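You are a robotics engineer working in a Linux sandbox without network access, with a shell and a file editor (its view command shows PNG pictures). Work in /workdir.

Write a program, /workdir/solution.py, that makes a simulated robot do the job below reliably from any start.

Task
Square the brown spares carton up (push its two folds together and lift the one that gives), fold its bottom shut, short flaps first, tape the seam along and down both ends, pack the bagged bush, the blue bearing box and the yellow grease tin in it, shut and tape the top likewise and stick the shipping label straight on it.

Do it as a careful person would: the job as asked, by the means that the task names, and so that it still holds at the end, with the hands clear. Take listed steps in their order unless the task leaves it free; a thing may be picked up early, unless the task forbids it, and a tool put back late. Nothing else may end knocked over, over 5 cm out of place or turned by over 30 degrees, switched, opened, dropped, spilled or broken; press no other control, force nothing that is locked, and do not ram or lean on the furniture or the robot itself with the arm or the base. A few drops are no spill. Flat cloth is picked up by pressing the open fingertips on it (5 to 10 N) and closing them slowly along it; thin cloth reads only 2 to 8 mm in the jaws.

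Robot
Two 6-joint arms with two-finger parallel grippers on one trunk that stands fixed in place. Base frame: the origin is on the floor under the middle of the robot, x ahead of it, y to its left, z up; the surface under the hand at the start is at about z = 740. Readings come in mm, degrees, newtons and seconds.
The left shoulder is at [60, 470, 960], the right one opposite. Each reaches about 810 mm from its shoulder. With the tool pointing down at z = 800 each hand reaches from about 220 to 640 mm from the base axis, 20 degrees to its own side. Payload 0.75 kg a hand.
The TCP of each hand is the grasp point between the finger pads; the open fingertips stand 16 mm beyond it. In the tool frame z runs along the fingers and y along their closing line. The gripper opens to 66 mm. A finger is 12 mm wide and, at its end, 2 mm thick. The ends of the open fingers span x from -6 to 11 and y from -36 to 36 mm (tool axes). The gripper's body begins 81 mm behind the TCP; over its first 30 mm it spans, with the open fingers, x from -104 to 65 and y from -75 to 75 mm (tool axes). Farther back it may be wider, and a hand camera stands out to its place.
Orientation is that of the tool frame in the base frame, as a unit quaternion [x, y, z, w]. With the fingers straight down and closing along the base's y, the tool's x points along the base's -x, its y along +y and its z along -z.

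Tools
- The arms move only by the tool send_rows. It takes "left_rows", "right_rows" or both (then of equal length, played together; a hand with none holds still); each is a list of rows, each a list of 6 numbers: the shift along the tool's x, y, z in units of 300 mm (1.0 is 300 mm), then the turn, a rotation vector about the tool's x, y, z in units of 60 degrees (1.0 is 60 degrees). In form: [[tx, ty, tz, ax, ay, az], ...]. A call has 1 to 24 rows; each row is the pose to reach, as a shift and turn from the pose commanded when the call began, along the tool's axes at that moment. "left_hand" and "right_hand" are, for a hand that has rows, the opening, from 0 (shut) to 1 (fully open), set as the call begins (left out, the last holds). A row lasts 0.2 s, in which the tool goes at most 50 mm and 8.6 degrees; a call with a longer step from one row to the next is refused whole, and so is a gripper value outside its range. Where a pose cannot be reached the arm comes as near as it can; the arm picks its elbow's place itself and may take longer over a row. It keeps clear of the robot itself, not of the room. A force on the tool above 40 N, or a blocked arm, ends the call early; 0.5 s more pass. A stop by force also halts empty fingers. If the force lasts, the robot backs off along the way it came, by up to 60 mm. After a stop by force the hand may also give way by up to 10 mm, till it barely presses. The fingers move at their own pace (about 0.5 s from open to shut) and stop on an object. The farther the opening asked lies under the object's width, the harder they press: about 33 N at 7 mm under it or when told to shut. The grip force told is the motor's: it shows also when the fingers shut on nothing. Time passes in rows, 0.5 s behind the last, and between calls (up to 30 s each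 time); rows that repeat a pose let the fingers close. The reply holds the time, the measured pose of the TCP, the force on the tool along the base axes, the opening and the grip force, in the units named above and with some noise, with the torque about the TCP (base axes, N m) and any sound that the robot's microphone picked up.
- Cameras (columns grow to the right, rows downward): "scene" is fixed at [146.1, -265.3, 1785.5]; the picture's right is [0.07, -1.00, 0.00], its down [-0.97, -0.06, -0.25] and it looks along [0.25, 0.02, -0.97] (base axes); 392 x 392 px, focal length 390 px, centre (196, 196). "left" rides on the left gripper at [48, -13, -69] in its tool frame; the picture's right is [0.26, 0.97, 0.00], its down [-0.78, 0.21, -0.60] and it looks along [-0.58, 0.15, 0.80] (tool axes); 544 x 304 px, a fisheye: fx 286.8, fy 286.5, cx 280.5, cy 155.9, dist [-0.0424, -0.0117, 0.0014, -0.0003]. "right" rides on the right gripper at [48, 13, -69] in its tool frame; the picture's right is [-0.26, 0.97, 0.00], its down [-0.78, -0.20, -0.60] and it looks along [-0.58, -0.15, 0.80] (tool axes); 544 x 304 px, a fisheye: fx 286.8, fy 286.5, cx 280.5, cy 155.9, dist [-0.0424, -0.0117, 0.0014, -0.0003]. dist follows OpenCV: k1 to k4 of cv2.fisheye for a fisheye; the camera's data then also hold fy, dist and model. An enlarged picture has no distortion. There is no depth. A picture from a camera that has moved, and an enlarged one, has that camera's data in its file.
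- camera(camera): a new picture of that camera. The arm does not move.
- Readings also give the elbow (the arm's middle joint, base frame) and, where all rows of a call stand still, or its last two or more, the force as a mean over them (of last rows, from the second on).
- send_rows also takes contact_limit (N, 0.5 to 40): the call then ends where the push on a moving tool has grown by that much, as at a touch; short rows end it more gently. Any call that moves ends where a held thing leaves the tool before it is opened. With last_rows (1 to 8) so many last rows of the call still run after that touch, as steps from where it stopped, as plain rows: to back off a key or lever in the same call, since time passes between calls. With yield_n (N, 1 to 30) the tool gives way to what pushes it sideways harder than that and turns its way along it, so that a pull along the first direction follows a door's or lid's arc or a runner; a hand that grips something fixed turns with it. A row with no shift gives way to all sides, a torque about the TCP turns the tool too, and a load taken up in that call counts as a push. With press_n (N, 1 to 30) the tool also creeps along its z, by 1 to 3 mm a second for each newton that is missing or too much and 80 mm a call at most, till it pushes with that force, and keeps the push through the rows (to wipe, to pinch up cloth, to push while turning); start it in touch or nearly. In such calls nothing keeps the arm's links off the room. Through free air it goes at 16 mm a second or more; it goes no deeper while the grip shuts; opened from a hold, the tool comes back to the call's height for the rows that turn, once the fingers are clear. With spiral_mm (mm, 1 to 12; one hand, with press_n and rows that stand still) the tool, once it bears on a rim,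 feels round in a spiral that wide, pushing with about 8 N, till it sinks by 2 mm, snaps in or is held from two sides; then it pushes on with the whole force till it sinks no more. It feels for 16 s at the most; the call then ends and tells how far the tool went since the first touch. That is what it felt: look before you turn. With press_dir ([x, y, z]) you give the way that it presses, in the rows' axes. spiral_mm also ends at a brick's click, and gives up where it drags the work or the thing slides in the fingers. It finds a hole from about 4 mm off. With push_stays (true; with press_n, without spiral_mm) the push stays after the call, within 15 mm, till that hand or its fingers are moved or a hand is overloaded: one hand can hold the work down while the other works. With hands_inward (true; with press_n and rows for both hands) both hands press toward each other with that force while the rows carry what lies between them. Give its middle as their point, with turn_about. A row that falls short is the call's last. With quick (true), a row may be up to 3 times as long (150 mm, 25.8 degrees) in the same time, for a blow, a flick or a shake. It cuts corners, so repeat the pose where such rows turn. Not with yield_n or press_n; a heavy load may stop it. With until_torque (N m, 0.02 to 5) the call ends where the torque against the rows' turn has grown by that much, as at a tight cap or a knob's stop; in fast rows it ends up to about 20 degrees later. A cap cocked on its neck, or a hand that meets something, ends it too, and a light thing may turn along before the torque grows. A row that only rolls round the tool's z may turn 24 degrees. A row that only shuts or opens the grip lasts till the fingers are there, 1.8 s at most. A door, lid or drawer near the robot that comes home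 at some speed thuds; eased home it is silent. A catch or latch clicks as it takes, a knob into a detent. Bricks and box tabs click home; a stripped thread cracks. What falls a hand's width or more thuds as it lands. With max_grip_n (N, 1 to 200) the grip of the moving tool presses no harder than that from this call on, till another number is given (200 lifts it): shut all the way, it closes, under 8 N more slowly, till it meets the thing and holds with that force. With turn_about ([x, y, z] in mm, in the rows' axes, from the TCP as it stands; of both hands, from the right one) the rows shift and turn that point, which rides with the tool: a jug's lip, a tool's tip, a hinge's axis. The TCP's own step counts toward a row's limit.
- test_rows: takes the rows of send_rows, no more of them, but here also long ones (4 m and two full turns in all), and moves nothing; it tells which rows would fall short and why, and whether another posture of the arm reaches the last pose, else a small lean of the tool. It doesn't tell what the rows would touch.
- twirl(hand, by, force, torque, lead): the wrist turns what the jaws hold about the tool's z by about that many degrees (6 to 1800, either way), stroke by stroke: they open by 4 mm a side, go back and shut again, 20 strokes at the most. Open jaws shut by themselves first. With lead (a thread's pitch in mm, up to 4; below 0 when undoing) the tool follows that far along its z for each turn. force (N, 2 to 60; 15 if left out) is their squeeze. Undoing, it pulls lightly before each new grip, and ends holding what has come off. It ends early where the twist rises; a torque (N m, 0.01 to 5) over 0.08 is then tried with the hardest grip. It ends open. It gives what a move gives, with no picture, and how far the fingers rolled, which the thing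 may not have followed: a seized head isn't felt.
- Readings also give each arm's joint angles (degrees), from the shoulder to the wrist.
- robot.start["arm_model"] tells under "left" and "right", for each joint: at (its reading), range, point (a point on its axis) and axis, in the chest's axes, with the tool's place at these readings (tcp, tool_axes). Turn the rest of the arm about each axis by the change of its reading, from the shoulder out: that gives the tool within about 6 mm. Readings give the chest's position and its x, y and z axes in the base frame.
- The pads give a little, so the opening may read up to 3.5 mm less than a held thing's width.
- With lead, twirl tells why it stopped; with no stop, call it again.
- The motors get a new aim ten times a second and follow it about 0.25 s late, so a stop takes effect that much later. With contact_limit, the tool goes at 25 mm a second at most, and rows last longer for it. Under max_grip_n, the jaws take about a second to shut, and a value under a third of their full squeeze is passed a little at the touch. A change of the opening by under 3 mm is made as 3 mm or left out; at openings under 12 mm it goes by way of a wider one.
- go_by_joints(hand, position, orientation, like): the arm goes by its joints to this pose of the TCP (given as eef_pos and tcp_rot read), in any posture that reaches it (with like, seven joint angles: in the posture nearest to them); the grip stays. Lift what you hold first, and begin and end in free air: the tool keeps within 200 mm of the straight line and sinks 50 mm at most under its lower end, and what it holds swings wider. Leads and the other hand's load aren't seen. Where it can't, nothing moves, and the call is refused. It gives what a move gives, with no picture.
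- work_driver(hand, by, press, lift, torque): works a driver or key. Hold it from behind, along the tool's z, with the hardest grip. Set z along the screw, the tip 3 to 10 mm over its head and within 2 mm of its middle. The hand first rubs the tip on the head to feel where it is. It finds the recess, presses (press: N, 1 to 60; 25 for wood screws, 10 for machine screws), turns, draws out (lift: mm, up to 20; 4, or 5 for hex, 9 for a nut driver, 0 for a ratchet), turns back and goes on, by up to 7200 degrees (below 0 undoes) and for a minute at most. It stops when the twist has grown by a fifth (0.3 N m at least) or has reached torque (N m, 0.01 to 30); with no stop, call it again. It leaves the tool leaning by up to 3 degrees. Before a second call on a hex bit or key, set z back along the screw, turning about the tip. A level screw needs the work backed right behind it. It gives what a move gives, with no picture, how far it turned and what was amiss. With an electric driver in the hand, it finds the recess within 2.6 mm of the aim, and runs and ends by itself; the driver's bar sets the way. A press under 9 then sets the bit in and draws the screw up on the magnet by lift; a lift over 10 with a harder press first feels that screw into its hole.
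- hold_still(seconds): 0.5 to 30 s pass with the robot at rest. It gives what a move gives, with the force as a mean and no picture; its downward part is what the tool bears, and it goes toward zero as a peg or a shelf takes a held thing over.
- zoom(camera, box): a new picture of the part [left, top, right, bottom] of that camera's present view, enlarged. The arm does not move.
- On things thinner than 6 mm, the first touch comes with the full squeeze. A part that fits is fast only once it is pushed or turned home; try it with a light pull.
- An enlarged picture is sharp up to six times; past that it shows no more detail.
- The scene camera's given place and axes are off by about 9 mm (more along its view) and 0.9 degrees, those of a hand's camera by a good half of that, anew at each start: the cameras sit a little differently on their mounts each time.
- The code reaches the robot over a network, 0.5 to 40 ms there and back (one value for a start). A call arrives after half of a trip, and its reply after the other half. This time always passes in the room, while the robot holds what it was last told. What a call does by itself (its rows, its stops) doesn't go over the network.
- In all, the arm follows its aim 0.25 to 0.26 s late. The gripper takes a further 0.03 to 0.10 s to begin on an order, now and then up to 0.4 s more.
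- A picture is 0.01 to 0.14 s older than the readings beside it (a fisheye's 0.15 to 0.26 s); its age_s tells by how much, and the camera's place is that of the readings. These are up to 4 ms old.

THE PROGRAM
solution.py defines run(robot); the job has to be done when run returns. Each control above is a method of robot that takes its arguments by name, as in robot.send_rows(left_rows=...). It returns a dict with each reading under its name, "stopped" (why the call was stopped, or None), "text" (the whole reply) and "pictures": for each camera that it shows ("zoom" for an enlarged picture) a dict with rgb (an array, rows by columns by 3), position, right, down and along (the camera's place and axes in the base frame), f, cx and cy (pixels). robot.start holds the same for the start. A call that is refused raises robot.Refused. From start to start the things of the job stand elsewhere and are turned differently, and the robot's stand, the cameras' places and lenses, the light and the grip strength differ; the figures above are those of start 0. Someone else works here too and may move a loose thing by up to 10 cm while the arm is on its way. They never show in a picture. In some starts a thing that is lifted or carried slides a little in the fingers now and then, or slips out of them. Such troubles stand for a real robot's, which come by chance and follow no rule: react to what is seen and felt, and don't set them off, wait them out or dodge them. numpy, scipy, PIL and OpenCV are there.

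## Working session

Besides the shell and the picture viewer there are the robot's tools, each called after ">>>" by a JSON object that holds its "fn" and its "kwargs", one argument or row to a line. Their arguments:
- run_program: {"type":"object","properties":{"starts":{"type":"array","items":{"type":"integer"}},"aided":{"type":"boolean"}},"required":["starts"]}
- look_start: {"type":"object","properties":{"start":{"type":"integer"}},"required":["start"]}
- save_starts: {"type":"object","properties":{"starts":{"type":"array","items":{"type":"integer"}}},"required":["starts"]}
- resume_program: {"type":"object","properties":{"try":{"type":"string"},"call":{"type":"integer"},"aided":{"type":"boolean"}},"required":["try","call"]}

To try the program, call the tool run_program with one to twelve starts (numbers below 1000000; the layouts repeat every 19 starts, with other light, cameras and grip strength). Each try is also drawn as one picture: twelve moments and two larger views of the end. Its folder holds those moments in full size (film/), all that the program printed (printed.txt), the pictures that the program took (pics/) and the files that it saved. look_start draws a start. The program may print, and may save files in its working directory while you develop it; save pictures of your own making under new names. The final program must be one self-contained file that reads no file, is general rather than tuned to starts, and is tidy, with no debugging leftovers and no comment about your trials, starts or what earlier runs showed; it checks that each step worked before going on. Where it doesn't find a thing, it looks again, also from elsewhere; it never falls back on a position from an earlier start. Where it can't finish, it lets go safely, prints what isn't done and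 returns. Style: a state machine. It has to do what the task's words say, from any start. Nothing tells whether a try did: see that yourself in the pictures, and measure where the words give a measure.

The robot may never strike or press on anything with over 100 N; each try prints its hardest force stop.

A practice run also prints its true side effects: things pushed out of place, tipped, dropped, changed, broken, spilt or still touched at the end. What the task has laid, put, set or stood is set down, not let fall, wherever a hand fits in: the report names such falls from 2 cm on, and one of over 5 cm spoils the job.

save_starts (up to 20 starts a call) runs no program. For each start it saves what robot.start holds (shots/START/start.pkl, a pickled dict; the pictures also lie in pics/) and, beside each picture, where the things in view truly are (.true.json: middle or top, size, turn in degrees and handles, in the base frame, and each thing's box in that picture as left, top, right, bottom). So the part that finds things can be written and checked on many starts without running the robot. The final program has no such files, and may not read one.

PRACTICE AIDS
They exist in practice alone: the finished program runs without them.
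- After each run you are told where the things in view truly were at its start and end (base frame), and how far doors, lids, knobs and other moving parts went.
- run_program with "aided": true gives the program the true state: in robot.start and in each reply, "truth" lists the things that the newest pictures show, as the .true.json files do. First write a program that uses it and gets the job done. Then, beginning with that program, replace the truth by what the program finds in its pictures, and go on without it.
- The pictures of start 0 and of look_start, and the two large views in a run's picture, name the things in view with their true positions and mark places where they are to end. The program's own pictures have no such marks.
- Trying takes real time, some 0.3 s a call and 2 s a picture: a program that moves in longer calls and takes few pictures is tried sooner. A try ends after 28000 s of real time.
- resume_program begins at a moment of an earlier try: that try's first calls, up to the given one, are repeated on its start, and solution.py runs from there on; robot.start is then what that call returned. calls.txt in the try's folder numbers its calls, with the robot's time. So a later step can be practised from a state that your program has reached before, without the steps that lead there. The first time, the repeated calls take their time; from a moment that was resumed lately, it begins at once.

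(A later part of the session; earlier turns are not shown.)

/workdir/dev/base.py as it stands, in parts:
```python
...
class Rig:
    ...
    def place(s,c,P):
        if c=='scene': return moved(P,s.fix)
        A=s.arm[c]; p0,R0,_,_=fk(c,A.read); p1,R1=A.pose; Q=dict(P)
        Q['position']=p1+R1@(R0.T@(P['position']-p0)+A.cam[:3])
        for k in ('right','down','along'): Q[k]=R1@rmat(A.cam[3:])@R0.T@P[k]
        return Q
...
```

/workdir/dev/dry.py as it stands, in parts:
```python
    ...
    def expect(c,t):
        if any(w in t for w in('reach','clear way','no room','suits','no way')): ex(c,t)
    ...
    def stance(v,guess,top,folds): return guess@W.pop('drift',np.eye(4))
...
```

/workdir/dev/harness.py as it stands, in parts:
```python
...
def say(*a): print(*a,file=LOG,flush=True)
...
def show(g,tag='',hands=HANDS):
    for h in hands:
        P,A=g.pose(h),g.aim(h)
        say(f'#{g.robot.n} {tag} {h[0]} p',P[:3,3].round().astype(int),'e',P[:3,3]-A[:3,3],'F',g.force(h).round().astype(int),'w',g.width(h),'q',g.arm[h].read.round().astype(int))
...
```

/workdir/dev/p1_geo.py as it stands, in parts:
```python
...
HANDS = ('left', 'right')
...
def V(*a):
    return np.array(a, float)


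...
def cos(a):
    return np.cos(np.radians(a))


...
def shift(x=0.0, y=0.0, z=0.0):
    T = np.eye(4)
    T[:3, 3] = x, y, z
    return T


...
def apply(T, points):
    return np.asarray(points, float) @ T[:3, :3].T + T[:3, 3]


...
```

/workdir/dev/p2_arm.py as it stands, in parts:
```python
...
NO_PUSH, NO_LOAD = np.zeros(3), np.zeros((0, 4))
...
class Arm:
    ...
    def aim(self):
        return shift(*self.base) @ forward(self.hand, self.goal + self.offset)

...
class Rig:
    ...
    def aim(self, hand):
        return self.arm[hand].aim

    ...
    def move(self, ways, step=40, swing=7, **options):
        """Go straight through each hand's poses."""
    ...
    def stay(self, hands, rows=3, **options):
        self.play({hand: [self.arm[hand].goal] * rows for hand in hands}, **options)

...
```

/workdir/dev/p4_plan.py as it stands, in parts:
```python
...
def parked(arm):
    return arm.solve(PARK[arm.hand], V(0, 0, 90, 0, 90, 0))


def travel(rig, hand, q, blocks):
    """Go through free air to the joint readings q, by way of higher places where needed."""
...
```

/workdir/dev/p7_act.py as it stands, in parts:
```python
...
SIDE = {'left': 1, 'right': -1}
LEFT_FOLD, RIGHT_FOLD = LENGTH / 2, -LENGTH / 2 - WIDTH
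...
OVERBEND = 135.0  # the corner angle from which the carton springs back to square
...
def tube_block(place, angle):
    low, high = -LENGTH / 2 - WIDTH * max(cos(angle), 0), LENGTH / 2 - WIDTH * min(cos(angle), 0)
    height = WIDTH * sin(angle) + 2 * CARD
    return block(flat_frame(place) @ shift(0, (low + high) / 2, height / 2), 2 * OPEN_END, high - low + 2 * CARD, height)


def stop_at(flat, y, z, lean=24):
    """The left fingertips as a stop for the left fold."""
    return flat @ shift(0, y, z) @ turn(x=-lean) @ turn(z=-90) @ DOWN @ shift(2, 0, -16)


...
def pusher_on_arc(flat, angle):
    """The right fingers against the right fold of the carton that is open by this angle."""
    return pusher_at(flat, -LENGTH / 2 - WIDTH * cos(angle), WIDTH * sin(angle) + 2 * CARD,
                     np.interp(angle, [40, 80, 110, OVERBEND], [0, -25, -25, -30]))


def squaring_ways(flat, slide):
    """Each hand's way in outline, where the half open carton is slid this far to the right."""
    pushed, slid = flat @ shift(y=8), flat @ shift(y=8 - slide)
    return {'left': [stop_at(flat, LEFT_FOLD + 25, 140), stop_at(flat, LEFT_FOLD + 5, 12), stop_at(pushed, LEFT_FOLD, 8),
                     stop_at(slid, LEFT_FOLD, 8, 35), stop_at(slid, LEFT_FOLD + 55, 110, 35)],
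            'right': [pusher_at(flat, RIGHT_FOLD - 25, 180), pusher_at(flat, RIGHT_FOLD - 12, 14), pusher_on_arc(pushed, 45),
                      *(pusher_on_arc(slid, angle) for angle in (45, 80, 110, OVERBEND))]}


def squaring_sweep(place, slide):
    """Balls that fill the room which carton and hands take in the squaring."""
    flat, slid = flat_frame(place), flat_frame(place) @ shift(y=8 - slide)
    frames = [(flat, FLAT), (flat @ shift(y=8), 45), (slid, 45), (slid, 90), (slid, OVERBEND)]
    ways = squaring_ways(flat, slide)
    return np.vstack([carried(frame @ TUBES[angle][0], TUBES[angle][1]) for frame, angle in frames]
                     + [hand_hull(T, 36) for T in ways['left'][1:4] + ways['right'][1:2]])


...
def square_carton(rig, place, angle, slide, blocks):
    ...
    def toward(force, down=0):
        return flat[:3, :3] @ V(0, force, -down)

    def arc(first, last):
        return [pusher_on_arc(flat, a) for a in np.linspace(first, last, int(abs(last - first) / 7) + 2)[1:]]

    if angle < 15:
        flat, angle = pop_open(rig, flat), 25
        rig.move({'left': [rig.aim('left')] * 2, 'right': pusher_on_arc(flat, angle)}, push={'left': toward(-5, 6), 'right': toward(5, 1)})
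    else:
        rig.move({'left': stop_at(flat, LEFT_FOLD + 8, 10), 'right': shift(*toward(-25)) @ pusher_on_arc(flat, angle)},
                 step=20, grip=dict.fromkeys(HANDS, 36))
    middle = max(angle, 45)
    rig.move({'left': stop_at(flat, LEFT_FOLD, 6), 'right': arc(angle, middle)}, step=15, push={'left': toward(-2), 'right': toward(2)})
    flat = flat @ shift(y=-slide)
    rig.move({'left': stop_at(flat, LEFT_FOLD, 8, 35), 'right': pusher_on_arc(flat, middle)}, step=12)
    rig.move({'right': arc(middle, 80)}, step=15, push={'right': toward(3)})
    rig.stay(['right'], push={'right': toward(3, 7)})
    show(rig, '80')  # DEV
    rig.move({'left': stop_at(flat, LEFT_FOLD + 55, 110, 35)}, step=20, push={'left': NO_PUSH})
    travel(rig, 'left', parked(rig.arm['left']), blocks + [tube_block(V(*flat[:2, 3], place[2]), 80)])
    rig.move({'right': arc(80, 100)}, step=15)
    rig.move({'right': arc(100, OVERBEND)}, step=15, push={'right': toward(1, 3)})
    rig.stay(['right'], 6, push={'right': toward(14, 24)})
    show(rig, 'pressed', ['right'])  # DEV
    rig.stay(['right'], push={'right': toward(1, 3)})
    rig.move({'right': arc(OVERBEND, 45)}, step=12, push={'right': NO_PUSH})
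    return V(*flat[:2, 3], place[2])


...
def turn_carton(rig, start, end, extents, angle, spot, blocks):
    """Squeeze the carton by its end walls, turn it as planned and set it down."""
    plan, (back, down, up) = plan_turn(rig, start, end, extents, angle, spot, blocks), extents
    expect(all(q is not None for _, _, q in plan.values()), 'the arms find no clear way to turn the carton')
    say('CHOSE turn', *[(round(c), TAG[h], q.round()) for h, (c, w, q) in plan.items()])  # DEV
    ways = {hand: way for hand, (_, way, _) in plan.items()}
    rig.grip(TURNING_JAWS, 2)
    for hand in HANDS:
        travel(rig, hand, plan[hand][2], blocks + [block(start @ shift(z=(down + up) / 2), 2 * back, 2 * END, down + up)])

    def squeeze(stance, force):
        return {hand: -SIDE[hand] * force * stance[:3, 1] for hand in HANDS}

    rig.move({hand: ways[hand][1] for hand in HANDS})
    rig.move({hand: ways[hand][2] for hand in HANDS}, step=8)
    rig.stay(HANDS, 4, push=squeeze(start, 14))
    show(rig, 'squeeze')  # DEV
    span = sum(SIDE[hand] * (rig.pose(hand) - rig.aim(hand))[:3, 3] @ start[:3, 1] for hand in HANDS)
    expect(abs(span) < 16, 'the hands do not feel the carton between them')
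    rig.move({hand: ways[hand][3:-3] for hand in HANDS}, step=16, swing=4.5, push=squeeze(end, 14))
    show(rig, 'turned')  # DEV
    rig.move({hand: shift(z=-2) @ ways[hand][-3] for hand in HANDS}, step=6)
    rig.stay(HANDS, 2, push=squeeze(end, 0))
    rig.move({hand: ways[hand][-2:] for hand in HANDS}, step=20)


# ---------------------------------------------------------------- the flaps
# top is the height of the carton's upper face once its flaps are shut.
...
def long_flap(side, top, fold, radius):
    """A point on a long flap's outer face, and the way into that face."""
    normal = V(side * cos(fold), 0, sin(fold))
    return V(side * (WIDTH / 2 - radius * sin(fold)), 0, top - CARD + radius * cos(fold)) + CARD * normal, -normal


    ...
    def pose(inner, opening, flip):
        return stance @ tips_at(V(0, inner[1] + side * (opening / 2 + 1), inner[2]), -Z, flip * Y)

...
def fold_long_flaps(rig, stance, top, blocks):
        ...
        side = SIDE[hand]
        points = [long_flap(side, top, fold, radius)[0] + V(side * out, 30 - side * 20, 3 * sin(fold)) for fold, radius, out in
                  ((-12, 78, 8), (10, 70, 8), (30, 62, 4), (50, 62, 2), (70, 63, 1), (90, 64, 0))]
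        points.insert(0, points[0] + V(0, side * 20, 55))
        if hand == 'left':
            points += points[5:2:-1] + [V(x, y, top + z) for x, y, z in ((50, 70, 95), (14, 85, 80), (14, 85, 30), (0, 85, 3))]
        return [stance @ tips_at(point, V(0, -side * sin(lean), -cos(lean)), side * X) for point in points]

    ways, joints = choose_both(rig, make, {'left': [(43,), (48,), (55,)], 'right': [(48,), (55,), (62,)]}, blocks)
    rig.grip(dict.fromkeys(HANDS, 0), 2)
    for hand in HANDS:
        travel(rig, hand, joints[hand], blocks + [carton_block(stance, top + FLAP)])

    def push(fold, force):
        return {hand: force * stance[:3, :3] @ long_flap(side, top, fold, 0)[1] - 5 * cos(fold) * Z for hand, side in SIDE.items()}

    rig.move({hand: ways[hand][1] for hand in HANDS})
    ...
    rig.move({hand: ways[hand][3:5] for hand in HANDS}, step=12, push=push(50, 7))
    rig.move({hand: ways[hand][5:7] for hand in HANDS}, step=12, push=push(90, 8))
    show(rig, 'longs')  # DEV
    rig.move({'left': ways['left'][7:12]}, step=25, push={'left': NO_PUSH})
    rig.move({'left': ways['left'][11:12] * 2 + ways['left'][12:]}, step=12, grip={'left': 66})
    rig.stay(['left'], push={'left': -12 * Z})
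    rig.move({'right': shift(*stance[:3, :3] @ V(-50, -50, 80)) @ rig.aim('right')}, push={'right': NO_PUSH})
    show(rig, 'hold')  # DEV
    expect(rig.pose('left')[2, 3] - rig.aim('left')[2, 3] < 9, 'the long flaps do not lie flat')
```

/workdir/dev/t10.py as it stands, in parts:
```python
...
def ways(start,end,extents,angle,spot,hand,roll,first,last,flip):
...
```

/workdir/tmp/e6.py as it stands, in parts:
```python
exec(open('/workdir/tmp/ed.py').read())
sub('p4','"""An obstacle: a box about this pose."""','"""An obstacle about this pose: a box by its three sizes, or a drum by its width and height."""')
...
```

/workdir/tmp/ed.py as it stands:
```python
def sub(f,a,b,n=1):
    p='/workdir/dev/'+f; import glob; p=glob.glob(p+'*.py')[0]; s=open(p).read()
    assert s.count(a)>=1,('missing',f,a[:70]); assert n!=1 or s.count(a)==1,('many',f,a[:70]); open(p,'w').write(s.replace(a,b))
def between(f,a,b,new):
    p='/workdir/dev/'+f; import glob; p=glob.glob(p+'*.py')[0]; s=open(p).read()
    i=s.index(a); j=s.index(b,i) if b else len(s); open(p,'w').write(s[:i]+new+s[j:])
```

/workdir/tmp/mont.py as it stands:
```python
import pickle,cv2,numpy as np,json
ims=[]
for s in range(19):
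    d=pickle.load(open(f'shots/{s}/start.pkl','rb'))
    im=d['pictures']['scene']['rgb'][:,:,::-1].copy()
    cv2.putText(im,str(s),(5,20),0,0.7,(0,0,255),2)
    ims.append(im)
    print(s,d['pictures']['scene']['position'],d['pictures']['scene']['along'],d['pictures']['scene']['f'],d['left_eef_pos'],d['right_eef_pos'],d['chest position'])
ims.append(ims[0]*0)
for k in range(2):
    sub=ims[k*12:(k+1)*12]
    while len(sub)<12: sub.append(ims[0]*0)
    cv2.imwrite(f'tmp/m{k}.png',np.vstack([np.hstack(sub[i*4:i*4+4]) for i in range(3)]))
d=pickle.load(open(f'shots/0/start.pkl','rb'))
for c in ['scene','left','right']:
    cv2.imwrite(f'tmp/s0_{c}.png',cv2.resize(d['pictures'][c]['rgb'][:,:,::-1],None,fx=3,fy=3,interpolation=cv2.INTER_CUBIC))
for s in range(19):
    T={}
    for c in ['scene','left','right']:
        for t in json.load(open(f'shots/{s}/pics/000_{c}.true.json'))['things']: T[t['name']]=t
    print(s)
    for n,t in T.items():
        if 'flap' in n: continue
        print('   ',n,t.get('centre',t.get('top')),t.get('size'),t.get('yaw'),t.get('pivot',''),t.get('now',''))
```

```bash
cd /workdir && sed -n '/^def fold_long_flaps/,/^def /p' old/dev_2/p7_act.py | head -45; sed -n '/^def long_flap/,/^def /p' old/dev_2/p7_act.py; cat runs/040_start13/log.txt | cut -c1-200 | head -14;  cat runs/037_start13/log.txt | cut -c1-200 | head -14; ls runs/040_start13 | head -30
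```

```text
def fold_long_flaps(rig, stance, hinge, blocks):
    """Lay both long flaps over at once; the left hand ends holding both down."""
    openings = dict.fromkeys(HANDS, 0)

    def make(hand, lean, flip):
        s = SIDE[hand]
        points = [long_flap(s, hinge, fold, radius)[0] + V(s * out, 30 - s * 20, 3 * sin(fold)) for fold, radius, out in
                  ((-12, 78, 8), (10, 70, 8), (30, 62, 4), (50, 62, 2), (70, 63, 1), (90, 64, 0))]
        points.insert(0, points[0] + V(0, s * 20, 55))
        if hand == 'left':
            points += points[5:2:-1] + [V(x, y, hinge + CARD + z) for x, y, z in ((50, 70, 95), (14, 85, 80), (14, 85, 30), (0, 85, 3))]
        return [stance @ tips_at(point, V(0, -s * sin(lean), -cos(lean)), flip * s * X) for point in points]

    options = {'left': [(48, 1), (55, 1)], 'right': [(48, 1), (55, 1)]}
    ways, joints = choose_both(rig, make, options, blocks, openings)
    for hand in HANDS:
        travel(rig, hand, ways[hand][0], joints[hand], blocks + [carton_block(stance, hinge + FLAP)])

    def push(fold, force):
        return {hand: force * stance[:3, :3] @ long_flap(SIDE[hand], hinge, fold, 0)[1] - 5 * cos(fold) * Z for hand in HANDS}

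    rig.move({hand: ways[hand][1] for hand in HANDS}, grip=openings)
    rig.move({hand: ways[hand][2] for hand in HANDS}, step=12, push=push(10, 5))
    rig.move({hand: ways[hand][3:5] for hand in HANDS}, step=12, push=push(50, 7))
    rig.move({hand: ways[hand][5:7] for hand in HANDS}, step=12, push=push(90, 8))
    show(rig, 'longs')  # DEV
    rig.move({'left': ways['left'][7:12]}, step=25, push={'left': NO_PUSH})
    rig.move({'left': ways['left'][11:12] * 2 + ways['left'][12:]}, step=12, grip={'left': 66})
    rig.stay(['left'], 3, push={'left': -10 * Z})
    rig.move({'right': shift(*stance[:3, :3] @ V(-50, -50, 80)) @ rig.aim('right')}, push={'right': NO_PUSH})
    show(rig, 'hold')  # DEV


# ---------------------------------------------------------------- the tape gun
# Its frame lies in the roll's middle: x runs to the roller's end, z is up while it lies on the table.

ROLLER, ROLLER_RADIUS, GUN_WEIGHT = V(104, -60, 0), 12.0, 5.0
GUN = V([0, 0, 0, 60], [95, -50, 0, 35], [-170, -27, 0, 25])  # the gun as balls


def gun_grip(tilt, flip):
def long_flap(side, hinge, fold, radius):
    """A point on a long flap's outer face, and the way into that face."""
    normal = V(side * cos(fold), 0, sin(fold))
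    return V(side * (WIDTH / 2 - radius * sin(fold)), 0, hinge + radius * cos(fold)) + CARD * normal, -normal


def fold_long_flaps(rig, stance, hinge, blocks):
resumed 0.5
CHOSE (array([48.,  1.]), 29, array([56., 35., 49.,  3., 46., -5.])) (array([55.,  1.]), 23, array([  22.,  -10.,  116.,   53.,   87., -107.])) room 12
#81 longs l p [ 360 -149  946] e [-1.   0.6 -1.3] [ 0.5  0.1 -0.2] F [0 0 8] w 0.0 q [ 66  43  58 -10  29  12]
#81 longs r p [ 317 -155  945] e [ 1.4  0.5 -1. ] [-0.  -0.3 -0.2] F [-2 -1 12] w 0.0 q [  27   16  110   58   72 -121]
#85 hold l p [307 -93 945] e [ 2.4  3.4 -1.9] [ 0.5 -0.   0.2] F [ 0 -1 12] w 66.1 q [ 69  28  85 -22  19  26]
#85 hold r p [ 297 -221 1027] e [-1.4  2.9  0.8] [-0.5 -0.3  0. ] F [2 1 0] w 0.0 q [  19    1  112   52   85 -115]
   TRUTH e carton@[ 279 -219  876] y-59.0 t90 bbf=90 btf=0 bw=92 fbf=90 ftf=1 lbf=90 ltf=-0 lw=88 rbf=90 rw=88
[ 355. -177.  740.] 31.20619138782348
CHECKPOINT longs call 86 t 120.8
GUN [97, 999] [-36. -10. 139.  46.  33.  99.] [ 10. -18. 110.  24.  35. -36.]
#92 lift r p [ 367 -589  963] e [ 0.2 -0.5  1.4] [ 0.2 -0.4  0.2] F [ 1  0 -6] w 21.8 q [-36 -16 134  37  42 110]
   TRUTH k1 carton@[ 279 -219  876] y-59.0 t90 bbf=90 btf=0 bw=92 fbf=90 ftf=1 lbf=90 ltf=-0 lw=88 rbf=90 red tape gun@[ 402 -569  968] y10.0 t8
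  STOP #95 stopped in row 6 (right hand): the held thing left the tool; the commanded pose is now the measured one
#95 lift r p [ 467 -347 1149] e [0. 0. 0.] [ 0. -0.  0.] F [0 1 0] w 0.0 q [ 10 -18 109  24  35 -37]
resumed 0.5
CHOSE (array([48.,  1.]), 29, array([56., 35., 49.,  3., 46., -5.])) (array([55.,  1.]), 23, array([  22.,  -10.,  116.,   53.,   87., -107.])) room 12
#79 10 l p [ 407 -120 1010] e [-8.9 -3.4 -0.9] [-0.3  0.6 -0.2] F [ 5 -4  8] w 0.0 q [60 40 52  0 38  0]
#79 10 r p [ 264 -189 1005] e [ 2.4 -1.8 -4.1] [-0.3 -0.3 -0.1] F [-4 -3  6] w 0.0 q [  26   -1  119   55   77 -115]
   TRUTH l1 carton@[ 281 -218  876] y-59.0 t90 bbf=20 btf=1 bw=92 fbf=17 ftf=-0 lbf=90 ltf=-0 lw=88 rbf=90 rw=88
#81 50 l p [ 382 -134  980] e [ 2.7  4.5 -5.9] [0.7 0.5 0.2] F [4 2 6] w 0.0 q [63 41 56 -5 34  7]
#81 50 r p [ 299 -168  976] e [ 1.  -2.2 -7.9] [-1.   0.5 -0.1] F [-5 -4  6] w 0.0 q [  27    9  112   56   75 -117]
   TRUTH l2 carton@[ 280 -219  876] y-59.0 t90 bbf=52 btf=0 bw=92 fbf=57 ftf=1 lbf=90 ltf=-0 lw=88 rbf=90 rw=88
#83 longs l p [ 361 -148  946] e [-0.6  1.2 -1.4] [ 0.6  0.2 -0.2] F [ 1 -1  9] w 0.0 q [66 43 58 -9 30 12]
#83 longs r p [ 316 -156  945] e [ 0.8 -0.8 -1.2] [-0.2 -0.1 -0.1] F [-2 -2 12] w 0.0 q [  27   16  110   58   72 -121]
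   TRUTH l3 carton@[ 280 -219  876] y-59.0 t90 bbf=90 btf=-0 bw=92 fbf=90 ftf=1 lbf=90 ltf=-0 lw=88 rbf=90 rw=88
#88 hold l p [307 -93 945] e [ 2.1  3.4 -2. ] [ 0.5 -0.   0. ] F [ 1 -1 12] w 66.1 q [ 69  28  85 -21  19  26]
#88 hold r p [ 297 -221 1026] e [-1.7  3.   0.1] [-0.4 -0.2  0.1] F [2 2 0] w 0.0 q [  19    1  112   52   85 -115]
   TRUTH e carton@[ 280 -219  876] y-59.0 t90 bbf=90 btf=0 bw=92 fbf=90 ftf=1 lbf=90 ltf=-0 lw=88 rbf=90 rw=88
al.pkl
al.png
ar.pkl
ar.png
as.pkl
as.png
bl.pkl
bl.png
br.pkl
br.png
bs.pkl
bs.png
calls.txt
ck_gun.pkl
ck_longs.pkl
ck_mid.pkl
cl.pkl
cl.png
cr.pkl
cr.png
cs.pkl
cs.png
e.pkl
e.png
film
film.png
k1.pkl
k1.png
log.txt
pics
```

```bash
cd /workdir && ls runs/056_start13 runs/056_start13/film | head -80; sed -n 96,112p runs/056_start13/calls.txt | cut -c1-200; cat dev/rep.sh; cat dev/mont.py
```

```text
runs/056_start13:
calls.txt
ck_000_survey.pkl
ck_022_make_room.pkl
ck_025_square.pkl
ck_051_stand_up.pkl
ck_062_fold_shorts.pkl
ck_072_crease_shorts.pkl
ck_091_ready_gun.pkl
ck_096_fold_longs.pkl
ck_109_take_gun.pkl
ck_122_tape.pkl
ck_153_check_tape.pkl
ck_161_ready_gun.pkl
ck_174_ready_gun.pkl
ck_181_fold_longs.pkl
ck_195_take_gun.pkl
ck_206_tape.pkl
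ck_237_check_tape.pkl
ck_245_ready_gun.pkl
ck_258_ready_gun.pkl
ck_265_fold_longs.pkl
ck_278_take_gun.pkl
ck_291_tape.pkl
ck_319_check_tape.pkl
ck_331_check_tape.pkl
ck_343_check_tape.pkl
ck_355_check_tape.pkl
film
film.png
log.txt
pics
printed.txt
seam155.pkl
seam155.png
seam239.pkl
seam239.png
seam321.pkl
seam321.png
seam333.pkl
seam333.png
seam345.pkl
seam345.png
seam357.pkl
seam357.png
solution.py
wall158.pkl
wall158.png
wall161.pkl
wall161.png
wall242.pkl
wall242.png
wall245.pkl
wall245.png
wall324.pkl
wall324.png
wall327.pkl
wall327.png
wall336.pkl
wall336.png
wall339.pkl
wall339.png
wall348.pkl
wall348.png
wall351.pkl
wall351.png
wall360.pkl
wall360.png
wall363.pkl
wall363.png

runs/056_start13/film:
00_0s.png
01_16s.png
02_34s.png
03_73s.png
04_112s.png
05_162s.png
06_203s.png
07_290s.png
96 146.7 s camera
97 148.7 s go_by_joints
98 148.7 s zoom
99 149.8 s send_rows
100 152.1 s go_by_joints
101 154.5 s go_by_joints
102 155.5 s send_rows
103 156.6 s send_rows
104 158.2 s send_rows
105 159.5 s send_rows
106 161.7 s send_rows
107 164.6 s send_rows
108 165.8 s send_rows
109 166.9 s send_rows
110 169.3 s go_by_joints
111 170.7 s send_rows
112 170.7 s camera
#!/bin/bash
cd /workdir; rm -f tmp/a.png; N=$(ls runs | tail -1 | cut -c1-3); date; for R in runs/${N}_*; do echo == $R; cat $R/log.txt | cut -c1-${CUT:-220}; done; [ -n "$1" ] && python3 dev/mont.py last "$@"
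import sys,cv2,numpy as np,glob,os
# usage: mont.py run cols width names...
key=sorted(os.listdir('/workdir/runs'))[-1][:3] if sys.argv[1]=='last' else sys.argv[1]
runs=sorted(glob.glob('/workdir/runs/'+key)) or sorted(glob.glob('/workdir/runs/'+key+'*'))
cols=int(sys.argv[2]); W=int(sys.argv[3])
fs=[]
for run in runs:
    for n in sys.argv[4:]: fs+=sorted(glob.glob(run+'/'+n+'.png'),key=lambda f:[int(t) if t.isdigit() else t for t in __import__('re').split(r'(\d+)',f)])
ims=[]
for f in fs:
    im=cv2.imread(f); im=cv2.resize(im,(W,int(im.shape[0]*W/im.shape[1])),interpolation=cv2.INTER_CUBIC if W>im.shape[1] else cv2.INTER_AREA)
    cv2.putText(im,(f.split('start')[-1].split('/')[0]+':' if len(runs)>1 else '')+os.path.basename(f)[:-4],(4,16),0,0.55,(255,0,255),2); ims.append(im)
rows=[]
for i in range(0,len(ims),cols):
    r=ims[i:i+cols]; H=max(x.shape[0] for x in r)
    r=[np.vstack([x,np.zeros((H-x.shape[0],W,3),np.uint8)]) for x in r]
    while len(r)<cols: r.append(np.zeros((H,W,3),np.uint8))
    rows.append(np.hstack(r))
cv2.imwrite('/workdir/tmp/a.png',np.vstack(rows)); print(run,len(fs))
```

```bash
cd /workdir && cat > tmp/e1.py <<'EOF'
exec(open('/workdir/tmp/ed.py').read())
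sub('p7',"""                     stop_at(slid, LEFT_FOLD, 8, 35), stop_at(slid, LEFT_FOLD + 55, 110, 35)],""",
"""                     stop_at(slid, LEFT_FOLD, 8, 35), stop_at(slid, LEFT_FOLD, 11, 50), stop_at(slid, LEFT_FOLD + 70, 90, 50)],""")
sub('p7',"ways['left'][1:4] + ways['right'][1:2]","ways['left'][1:5] + ways['right'][1:2]")
between('p7',"        rig.move({'left': stop_at(flat, LEFT_FOLD + 8, 10), 'right': shift(*toward(-25))","    rig.stay(['right'], 6, push={'right': toward(14, 24)})",
"""        low = shift(z=-20) @ pusher_on_arc(flat, angle)
        rig.move({'left': stop_at(flat, LEFT_FOLD + 8, 10), 'right': shift(*toward(-30)) @ low}, step=20, grip=dict.fromkeys(HANDS, 36))
        rig.move({'left': stop_at(flat, LEFT_FOLD, 6), 'right': low}, step=8)
    middle = max(angle, 45)
    rig.move({'left': stop_at(flat, LEFT_FOLD, 6), 'right': arc(angle, middle)}, step=15, push={'left': toward(-2), 'right': toward(2)})
    flat = flat @ shift(y=-slide)
    rig.move({'left': stop_at(flat, LEFT_FOLD, 8, 35), 'right': pusher_on_arc(flat, middle)}, step=12)
    rig.move({'left': stop_at(flat, LEFT_FOLD, 11, 50), 'right': pusher_on_arc(flat, max(middle, 65))}, step=12, push={'left': toward(-3), 'right': toward(3)})
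    rig.move({'right': arc(max(middle, 65), 98)}, step=15, push={'right': toward(3, 2)})
    rig.stay(['right'], push={'right': toward(3, 9)})
    show(rig, '98')  # DEV
    rig.move({'left': stop_at(flat, LEFT_FOLD + 70, 90, 50)}, step=20, push={'left': NO_PUSH})
    travel(rig, 'left', parked(rig.arm['left']), blocks + [tube_block(V(*flat[:2, 3], place[2]), 98)])
    show(rig, 'alone', ['right'])  # DEV
    rig.move({'right': arc(98, OVERBEND)}, step=15, push={'right': toward(1, 5)})
    show(rig, '135', ['right'])  # DEV
""")
between('p7',"    def push(fold, force):\n        return {hand: force * stance[:3, :3] @ long_flap","    show(rig, 'longs')",
"""    rig.move({hand: ways[hand][1] for hand in HANDS})
    extra = np.zeros(2)  # force that each soft arm needs besides, to keep up
    for i, fold in enumerate((10, 30, 50, 70, 90), 2):
        into = {hand: stance[:3, :3] @ long_flap(side, top, fold, 0)[1] for hand, side in SIDE.items()}
        for _ in range(3):
            rig.move({hand: ways[hand][i] for hand in HANDS}, step=12,
                     push={hand: (5 + fold / 30 + more) * into[hand] - 5 * cos(fold) * Z for hand, more in zip(HANDS, extra)})
            lag = V(*[(rig.aim(hand) - rig.pose(hand))[:3, 3] @ into[hand] for hand in HANDS])
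            say('   long', fold, 'lag', lag, 'extra', extra, *[apply(inv(stance) @ rig.pose(h), V(3, 0, 16)) - top * Z for h in HANDS])  # DEV
            extra = np.clip(extra + lag / 6, -1, 6)
            if lag.max() < 6:
                break
        expect(lag.max() < 14, 'a long flap does not go down')
""")
sub('p7',"{'left': [(43,), (48,), (55,)], 'right': [(48,), (55,), (62,)]}","{'left': [(43,), (48,), (55,)], 'right': [(48,), (55,)]}")
sub('p7',"expect(rig.pose('left')[2, 3] - rig.aim('left')[2, 3] < 9,","expect(abs(rig.pose('left')[2, 3] - rig.aim('left')[2, 3]) < 9,")
EOF
python3 tmp/e1.py; cat tmp/ed.py; cat dev/p3_see.py | head -120
```

```text
def sub(f,a,b,n=1):
    p='/workdir/dev/'+f; import glob; p=glob.glob(p+'*.py')[0]; s=open(p).read()
    assert s.count(a)>=1,('missing',f,a[:70]); assert n!=1 or s.count(a)==1,('many',f,a[:70]); open(p,'w').write(s.replace(a,b))
def between(f,a,b,new):
    p='/workdir/dev/'+f; import glob; p=glob.glob(p+'*.py')[0]; s=open(p).read()
    i=s.index(a); j=s.index(b,i) if b else len(s); open(p,'w').write(s[:i]+new+s[j:])

# ---------------------------------------------------------------- pictures

LENS = {hand: facing(V(47.8, 12.8 * s, -69.4), V(-0.578, -0.153 * s, 0.802), V(-0.775, -0.206 * s, -0.597))
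        for hand, s in SIGN.items()}
SIGHT = {hand: unit(LENS[hand][:3, 2] + V(0.25, 0, 0.1)) for hand in HANDS}  # where the fingers hide least


def remount(on_tool, mount):
    return shift(*(on_tool[:3, 3] + mount[:3])) @ turn(*mount[3:]) @ shift(*-on_tool[:3, 3]) @ on_tool


def opened(mask, size=3):
    return cv2.morphologyEx(mask.astype(np.uint8), cv2.MORPH_OPEN, np.ones((size, size), np.uint8)) > 0


def grown(mask, size):
    return cv2.dilate(mask.astype(np.uint8), np.ones((size, size), np.uint8)) > 0


def crossings(score, where, most):
    """Some of the sub-pixel places at which the score changes its sign."""
    found = []
    for axis in (0, 1):
        after = np.roll(score, -1, axis)
        hit = where & (score * after < 0)
        hit[-1, :] = hit[:, -1] = False
        y, x = np.nonzero(hit)
        t = score[hit] / (score[hit] - after[hit])
        found.append(np.c_[x + t * axis, y + t * (1 - axis)] + 0.5)
    return np.random.default_rng(0).permutation(np.vstack(found))[:most]


def tint(rgb):
    """Factors for red, green and blue that make the green mat in this picture grey."""
    image = cv2.blur(rgb.astype(np.float32), (3, 3)).reshape(-1, 3) + 2
    red, _, blue = np.log(image / image[:, 1:2]).T
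    mat = (red < -0.17) & (red > -0.55) & (blue < -0.05) & (blue > -0.45) & (image[:, 1] > 45)
    return np.exp(-V(np.median(red[mat]), 0, np.median(blue[mat]))) if mat.sum() > 500 else V(1.38, 1, 1.23)


# least and most red, least and most blue (as logs of their ratio to green), least brightness; all against the mat
COLOURS = {'mat': (-0.16, 0.13, -0.2, 0.16, 0.25), 'card': (0.4, 0.78, -0.4, 0.0, 0.3), 'tape': (0.56, 0.98, -1.9, -0.4, 0.25),
           'red': (1.0, 3, -0.4, 0.5, 0.1), 'yellow': (0.2, 0.56, -4, -0.35, 1.0), 'blue': (-1.5, 0.2, 0.42, 2, 0.2),
           'pale': (0.16, 0.45, 0.04, 0.33, 0.8), 'white': (0.16, 0.45, 0.0, 0.33, 1.2)}


class View:
    """A picture with its camera."""

    def __init__(self, data, balance=1.0):
        self.rgb, self.balance = data['rgb'], balance
        self.pose = shift(*data['position'])
        self.pose[:3, :3] = Rotation.from_matrix(np.column_stack([data[k] for k in ('right', 'down', 'along')])).as_matrix()
        self.f = V(data['f'], data.get('fy', data['f']))
        self.centre = V(data['cx'], data['cy'])
        self.dist = data.get('dist')

    def bend(self, angle):
        return 1 + sum(k * angle ** (2 * i + 2) for i, k in enumerate(self.dist))

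    def project(self, points):
        p = apply(inv(self.pose), points)
        r = norm(p[..., :2], axis=-1, keepdims=True) + 1e-9
        angle = np.minimum(np.arctan2(r, p[..., 2:]), 1.4)
        return self.centre + self.f * p[..., :2] / r * (np.tan(angle) if self.dist is None else angle * self.bend(angle))

    def rays(self, pixels):
        """Unit directions of pixels in the camera's own axes."""
        xy = (np.asarray(pixels, float) - self.centre) / self.f
        r = norm(xy, axis=-1, keepdims=True) + 1e-9
        angle = np.arctan(r)
        if self.dist is not None:
            for _ in range(9):
                angle = r / self.bend(np.minimum(angle, 1.4))
        return np.concatenate([xy / r * np.sin(angle), np.cos(angle)], -1)

    @cached_property
    def image(self):
        return (cv2.GaussianBlur(self.rgb.astype(np.float32), (0, 0), 0.7) + 2) * self.balance

    @cached_property
    def masks(self):
        level = self.image[..., 1]
        red, blue = np.log(self.image[..., 0] / level), np.log(self.image[..., 2] / level)
        hues = {name: (red > c[0]) & (red < c[1]) & (blue > c[2]) & (blue < c[3]) for name, c in COLOURS.items()}
        table = (hues['mat'] | hues['card']) & (level > 30)
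        usual = np.median(level[table]) if table.mean() > 0.03 else 110
        masks = {name: hue & (level > COLOURS[name][4] * usual) for name, hue in hues.items()}
        return dict(masks, bright=(level > 0.6 * usual) & ~masks['mat'] & ~masks['card'])

    def mask(self, *colours):
        return np.any([self.masks[name] for name in colours], axis=0)

    def at(self, points, *colours):
        """How much the picture has these colours where the points appear; without colours, whether they appear."""
        u = (self.project(points) - 0.5).reshape(-1, 2)
        mask = self.mask(*colours) if colours else self.rgb.max(2) > 3
        return ndimage.map_coordinates(mask.astype(np.float32), u.T[::-1], order=1).reshape(np.shape(points)[:-1])

    def outline(self, colours, ground=(), most=300):
        """Rays to the places where these colours meet those of the ground, or any other."""
        thing = opened(self.mask(*colours))
        ground = opened(self.mask(*ground)) if ground else ~ndimage.binary_fill_holes(thing)
        thing, ground = (cv2.GaussianBlur(mask.astype(np.float32), (0, 0), 1.5) for mask in (thing, ground))
        return self.rays(crossings(thing - ground, (thing > 0.08) & (ground > 0.08), most))

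    def card_outline(self, most=400):
        """Rays to the places where card meets the mat."""
        near = grown(opened(self.mask('card')), 7) & grown(opened(self.mask('mat')), 7)
        return self.rays(crossings(self.image[..., 0] - 1.33 * self.image[..., 1], near, most))

    def misses(self, rays, pose, quads):
        """Pixels by which each ray misses the outline of the quads at this pose."""
        return outside(rays, apply(inv(self.pose) @ pose, quads)) * self.f[0]


def grid(frame, length, width, step):
    """Points in rows and columns on the frame's xy plane."""
    x, y = np.mgrid[-length / 2:length / 2 + 1e-6:step, -width / 2:width / 2 + 1e-6:step]
```

```bash
cd /workdir && sed -n 120,210p dev/p3_see.py; cat dev/p6_find.py
```

```text
    x, y = np.mgrid[-length / 2:length / 2 + 1e-6:step, -width / 2:width / 2 + 1e-6:step]
    return apply(frame, np.dstack([x, y, 0 * x]))


def patches(mask):
    """The mask's connected parts, the largest first."""
    labels, count = ndimage.label(mask)
    return [labels == i + 1 for i in np.argsort(-np.bincount(labels.ravel())[1:])[:8]]


def rectangle(points):
    """Middle, size and turn (within 45 degrees) of the least rectangle round points in a plane."""
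    middle, size, yaw = cv2.minAreaRect(points[:, :2].astype(np.float32))
    return V(*middle), V(*size)[::1 if abs(wrap(yaw, 180)) <= 45 else -1], wrap(yaw, 90)


def outside(rays, quads):
    """Angle by which each ray from the origin misses the union of the quads; below 0 inside."""
    normals = np.cross(quads, np.roll(quads, -1, 1))
    normals /= norm(normals, axis=2, keepdims=True) + 1e-12
    middle = quads.mean(1)
    middle /= norm(middle, axis=1, keepdims=True)
    normals *= -np.sign(np.einsum('qed,qd->qe', normals, middle))[..., None]
    by_edges = (rays @ normals.reshape(-1, 3).T).reshape(len(rays), len(quads), 4).max(2)
    spread = np.arccos(np.einsum('qed,qd->qe', quads / norm(quads, axis=2, keepdims=True), middle).min(1).clip(-1, 1))
    return np.maximum(by_edges, np.arccos((rays @ middle.T).clip(-1, 1)) - spread).min(1)


def slopes(function, x, step=1e-3):
    value = function(x)
    return value, np.column_stack([(function(x + d) - value) / step for d in step * np.eye(len(x))])


def robust_fit(misses, spread, widest=16.0):
    """Parameters of about this spread that make most misses (px) vanish; their covariance; the share that fits."""
    x, spread = np.zeros(len(spread)), np.asarray(spread, float)
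    for scale in np.geomspace(widest, 0.5, 6):
        for _ in range(6):
            e, J = slopes(lambda v: misses(v * spread), x)
            weight = 60 / max(len(e), 1) / (scale ** 2 + e ** 2)
            H = J.T @ (J * weight[:, None]) + np.eye(len(x))
            change = np.linalg.solve(H, J.T @ (weight * e) + x)
            x = x - change
            if np.abs(J @ change).max(initial=0) < 0.15 * scale:
                break
    return x * spread, inv(H) * np.outer(spread, spread), np.sum(np.abs(e) < 1.2) / max(len(e), 1)


# ---------------------------------------------------------------- the carton's shape

LENGTH, WIDTH, CARD, FLAP = 240.0, 170.0, 3.7, 86.0
HALF_HEIGHT = (46.8, 50.8)  # of the short and of the long walls
END, BACK = LENGTH / 2 + CARD, WIDTH / 2 + CARD  # from the middle to the outer face of a short and of a long wall
OPEN_END, SHUT_END = HALF_HEIGHT[1] + FLAP, HALF_HEIGHT[1] + CARD  # from the middle to an open and to a shut end


def panels(angle=90.0, top=(0, 0, 0, 0), bottom=(0, 0, 0, 0)):
    """Both faces of all walls and flaps: x runs along the seam, z to the top; sides left, back, right, front."""
    across = WIDTH * V(-cos(angle), sin(angle), 0)
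    corners = [X * LENGTH / 2 * i + across / 2 * j for i, j in ((1, -1), (1, 1), (-1, 1), (-1, -1))]
    quads = []
    for side in range(4):
        a, b = corners[side], corners[(side + 1) % 4]
        along = unit(b - a)
        out, up = V(along[1], -along[0], 0), Z * HALF_HEIGHT[side % 2]
        for face in (0, CARD):
            quads.append(np.array([a - up, b - up, b + up, a + up]) + out * face)
            for end, fold in ((1, top[side]), (-1, bottom[side])):
                hinge = end * up + out * CARD / 2 + (out * cos(fold) + end * Z * sin(fold)) * (face - CARD / 2)
                p, q, reach = a + 3 * along + hinge, b - 3 * along + hinge, FLAP * (end * Z * cos(fold) - out * sin(fold))
                quads.append([p, q, q + reach, p + reach])
    return np.array(quads)


def lying(x, y, yaw, angle):
    """Pose of the carton that lies on its front wall, whose middle is at x, y; yaw is the way to its top."""
    return shift(x, y, TABLE + CARD) @ turn(z=yaw) @ facing((0, 0, 0), X, Z) @ shift(*V(-cos(angle), sin(angle), 0) * WIDTH / 2)


def box_faces(low, high):
    """The six faces of a box between two corners."""
    corners = V(*itertools.product(*zip(low, high)))
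    return corners[[[0, 1, 3, 2], [4, 5, 7, 6], [0, 1, 5, 4], [2, 3, 7, 6], [0, 2, 6, 4], [1, 3, 7, 5]]]


def drum_faces(radius, low, high):
    """Faces that cover an upright cylinder: overlapping strips across its ends, and its sides."""
    strips = [apply(turn(z=a), box_faces((-radius, -radius * 0.134, low), (radius, radius * 0.134, high))[[0, 1, 4, 5]])
              for a in range(0, 180, 15)]
    return np.vstack(strips)


# ---------------------------------------------------------------- finding things
# A stance is a pose on the table under the standing carton's middle: x across the seam, y along it to the left.
# The pose of a thing to pack lies under its middle, the label's in its middle with x away from the robot.
# The gun's lies in its roll's middle: x runs to the roller's end, z is up while it lies on the table.

BOX, TIN, BUSH = 'blue bearing box', 'yellow grease tin', 'bagged bush'
ITEMS = {BUSH: (42, 40), BOX: (52, 22), TIN: (50, 30)}  # width, height
LABEL, FEEDER_HEIGHT = V(114, 76), 75.0
GUN_LEVEL = TABLE + 29
GUN_HUB, GUN_ROLL = drum_faces(35.8, 23.4, 24.2), drum_faces(53.1, -24, 24.6)
GUN_RED = np.vstack([GUN_HUB, box_faces((-189, -37.5, -14), (-61.3, -16.5, 13.5))])  # hub and handle
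ROOM = shift(450, -250, 0), 760, 1400  # where the table may be: middle, length, width


def share_in(values, inner, outer, step):
    """For each place of a grid, the mean of the values in a ring round it."""
    reach = int(outer / step)
    distance = np.hypot(*np.mgrid[-reach:reach + 1, -reach:reach + 1]) * step
    ring = (distance >= inner) & (distance <= outer)
    return cv2.filter2D(values, -1, ring / ring.sum(), borderType=cv2.BORDER_CONSTANT)


def find_table(views):
    """The table's outline, from the mat that these pictures show."""
    points = grid(shift(z=TABLE) @ ROOM[0], *ROOM[1:], 8)
    mat = opened(np.any([view.at(points, 'mat') > 0.5 for view in views], axis=0))
    mat &= patches(grown(mat, 7))[0]
    return cv2.convexHull(points[mat][:, :2].astype(np.float32))[:, 0].astype(float)


def inside(outline, points):
    """How far each point lies inside a convex outline."""
    along = np.roll(outline, -1, 0) - outline
    inward = np.c_[-along[:, 1], along[:, 0]] / norm(along, axis=1, keepdims=True)
    return (np.asarray(points)[..., :2] @ inward.T - (outline * inward).sum(1)).min(-1)


def find_leaflet(view, label):
    """The foot of the white leaflet behind the carton, as points from right to left."""
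    points = grid(level(700, -300), 440, 800, 5)
    white = opened(view.at(points, 'white', 'pale') > 0.5, 5) & (norm(view.project(points) - view.project(label[:3, 3]), axis=2) > 36)
    large = np.any([part for part in patches(white) if part.sum() > 500] + [white & False], axis=0)
    strips = [points[large & (np.abs(points[..., 1] - y) < 30)] for y in range(-660, 60, 60)]
    return [V(strip[:, 0].min(), y) for strip, y in zip(strips, range(-660, 60, 60)) if len(strip)]


def leaflet_blocks(foot):
    """The leaflet that leans back from this foot line, as an obstacle."""
    if len(foot) < 2:
        return []
    foot = np.array(foot)
    front = foot[foot[:, 0] < foot[:, 0].min() + 45]
    yaw = np.clip(-bearing([1, np.polyfit(front[:, 1], front[:, 0], 1)[0]]), -15, 15) if len(front) > 3 else 0
    frame = level(front[:, 0].mean(), front[:, 1].mean(), TABLE, yaw)
    return [block(frame @ turn(y=20) @ shift(40, 0, 140), 100, max(np.ptp(front[:, 1]) + 100, 520), 300)]


def spot_item(view, name, points, allowed=True, ground='mat'):
    """The place in a grid (3 mm apart) that looks most like the thing; None if none does."""
    def share(inner, outer, *colours):
        return share_in(view.at(points, *colours), inner, outer, 3)

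    radius = ITEMS[name][0] / 2
    ring = radius + 9, radius + 20
    if name == BUSH:
        like = (share(0, radius, 'pale') > 0.3) & (share(0, 45, 'blue', 'yellow') < 0.02) & (share(*ring, 'pale') < 0.2)
    else:
        like = share(0, radius, 'blue' if name == BOX else 'yellow') > 0.15
    score = share(0, radius, 'bright', 'blue') * (like & allowed & (share(*ring, ground) > (0.5 if name == BUSH else 0.25)))
    best = points.reshape(-1, 3)[score.argmax()]
    near = (score > score.max() - 0.1) & (norm(points - best, axis=2) < radius)
    return points[near].mean(0) if score.max() > 0.45 else None


def find_item(view, name, table, near=None):
    width, height = ITEMS[name]
    area = (shift(z=TABLE) @ ROOM[0], *ROOM[1:]) if near is None else (level(*near[:2, 3]), 330, 330)
    points = grid(shift(z=height / 2) @ area[0], *area[1:], 3)
    spot = spot_item(view, name, points, inside(table, points) > 15)
    if spot is None:
        return None
    half, rays = width / 2, view.outline(['bright', 'blue'], ['mat'], 3000)
    towards = apply(inv(view.pose), spot)
    rays = rays[norm(np.cross(rays, towards), axis=1) < half + 22][:150]
    shape = box_faces((-half, -half, 0), (half, half, height)) if name == BOX else drum_faces(half, 0, height)
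    if len(rays) < 20:
        return level(*spot[:2])
    fits = []
    for yaw in (0, 30, 60) if name == BOX else (0,):
        change, _, share = robust_fit(lambda v: view.misses(rays, level(*spot[:2] + v[:2], TABLE, yaw + v[2]), shape) - v[3],
                                      (6, 6, 20 if name == BOX else 0.01, 1))
        fits.append((share, level(*spot[:2] + change[:2], TABLE, yaw + change[2])))
    share, pose = max(fits, key=lambda fit: fit[0])
    return pose if share > 0.35 else level(*spot[:2])


def find_gun(view, table):
    points = grid(shift(z=GUN_LEVEL + 25) @ ROOM[0], *ROOM[1:], 4)
    score = share_in(view.at(points, 'red'), 0, 34, 4) * (inside(table, points) > 0)
    score *= share_in(view.at(points, 'tape', 'yellow', 'card'), 39, 51, 4) > 0.25
    if score.max() < 0.5:
        return None
    hub = points.reshape(-1, 3)[score.argmax(), :2]
    handle = grid(shift(-120, -27, 5), 110, 16, 4)
    share, yaw = max((view.at(apply(level(*hub, GUN_LEVEL, yaw), handle), 'red').mean(), yaw) for yaw in range(-180, 180, 3))
    if share < 0.4:
        return None
    rays = view.outline(['red'], ['mat', 'tape', 'yellow'], 200)
    change, _, share = robust_fit(lambda v: view.misses(rays, level(*hub + v[:2], GUN_LEVEL, yaw + v[2]), GUN_RED) - v[3], (8, 8, 5, 0.7))
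    return level(*hub + change[:2], GUN_LEVEL, yaw + change[2]) if share > 0.4 else None


def gun_in_hand(view, tool, grip):
    """The hand's pose on the gun, from the hub and the roll that its camera shows; None if they are not near."""
    parts = []
    for rays, shape in ((view.outline(['red'], most=3000), GUN_HUB), (view.outline(['tape', 'card'], ['mat', 'pale'], 3000), GUN_ROLL)):
        parts.append((rays[np.abs(view.misses(rays, tool @ inv(grip), shape)) < 50][:100], shape))
    if len(parts[0][0]) < 50:
        return None
    change, _, share = robust_fit(lambda v: np.concatenate([view.misses(rays, tool @ small(v) @ inv(grip), shape) for rays, shape in parts]),
                                  (4, 1.5, 3, 1, 8, 1.5), 30)
    return grip @ inv(small(change)) if share > 0.4 else None


def find_label(view, frame, length, width):
    """The label, where it lies in the xy plane of the frame."""
    for step in (3, 1):
        points = grid(np.eye(4), length, width, step)
        white = ndimage.binary_fill_holes(opened(grown(view.at(apply(frame, points), 'white') > 0.4, 3), 1))
        found = [rectangle(points[part]) for part in patches(opened(white, 24 // step))]
        found = [(middle, yaw + 90 * (size[0] < size[1])) for middle, size, yaw in found
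                 if np.abs(np.sort(size)[::-1] - 2 * step - LABEL).max() < 6 + 3 * step]
        if not found:
            return None
        frame, length, width = frame @ level(*found[0][0], 0, wrap(found[0][1], 180)), 160, 120
    return frame


def find_tube(view, place, angles):
    """x, y, yaw and corner angle of the carton that lies near this place; None if it is not seen."""
    rays, fits = view.card_outline(), []
    for angle in angles:
        guess = V(*place[:3], angle)
        change, _, share = robust_fit(lambda v: view.misses(rays, lying(*guess + v), panels(angle + v[3])), (25, 25, 6, 15), 30)
        fits.append((share, guess + change))
    share, found = max(fits, key=lambda fit: fit[0])
    return found if share > 0.55 and len(rays) > 100 else None


def find_stance(view, guess, top, folds):
    """The stance of the carton that stands near the guess with its upper flaps at about these folds, or None."""
    lower = (0 if top > 150 else 90,) * 4
    rays, loose = view.card_outline(), np.where(np.less(folds, 45), 6, 0.01)

    def fit(start):
        def misses(v):
            body = start @ level(*v[:2], top - CARD - HALF_HEIGHT[1], 90 + v[2])
            return view.misses(rays, body, panels(90 + v[3], folds + v[4:], lower))
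        change, _, share = robust_fit(misses, (25, 25, 10, 3, *loose), 30)
        return share, start @ level(*change[:2], 0, change[2])

    if len(rays) < 100:
        return None
    share, stance = fit(guess)
    if share < 0.7:
        share, stance = max([(share, stance)] + [fit(guess @ level(70 * cos(a), 70 * sin(a), 0, yaw))
                                                 for a in range(0, 360, 60) for yaw in (-15, 15)], key=lambda entry: entry[0])
    say('   STANCE', stance[:2, 3], round(heading(stance), 1), 'share %.2f' % share, len(rays))  # DEV
    return stance if share > 0.5 else None


def taped(view, frame, length):
    """The share of a line along the frame's x axis that the picture shows under tape."""
    return np.mean(view.at(grid(frame, length, 24, 4), 'tape').mean(1) > 0.5)
```

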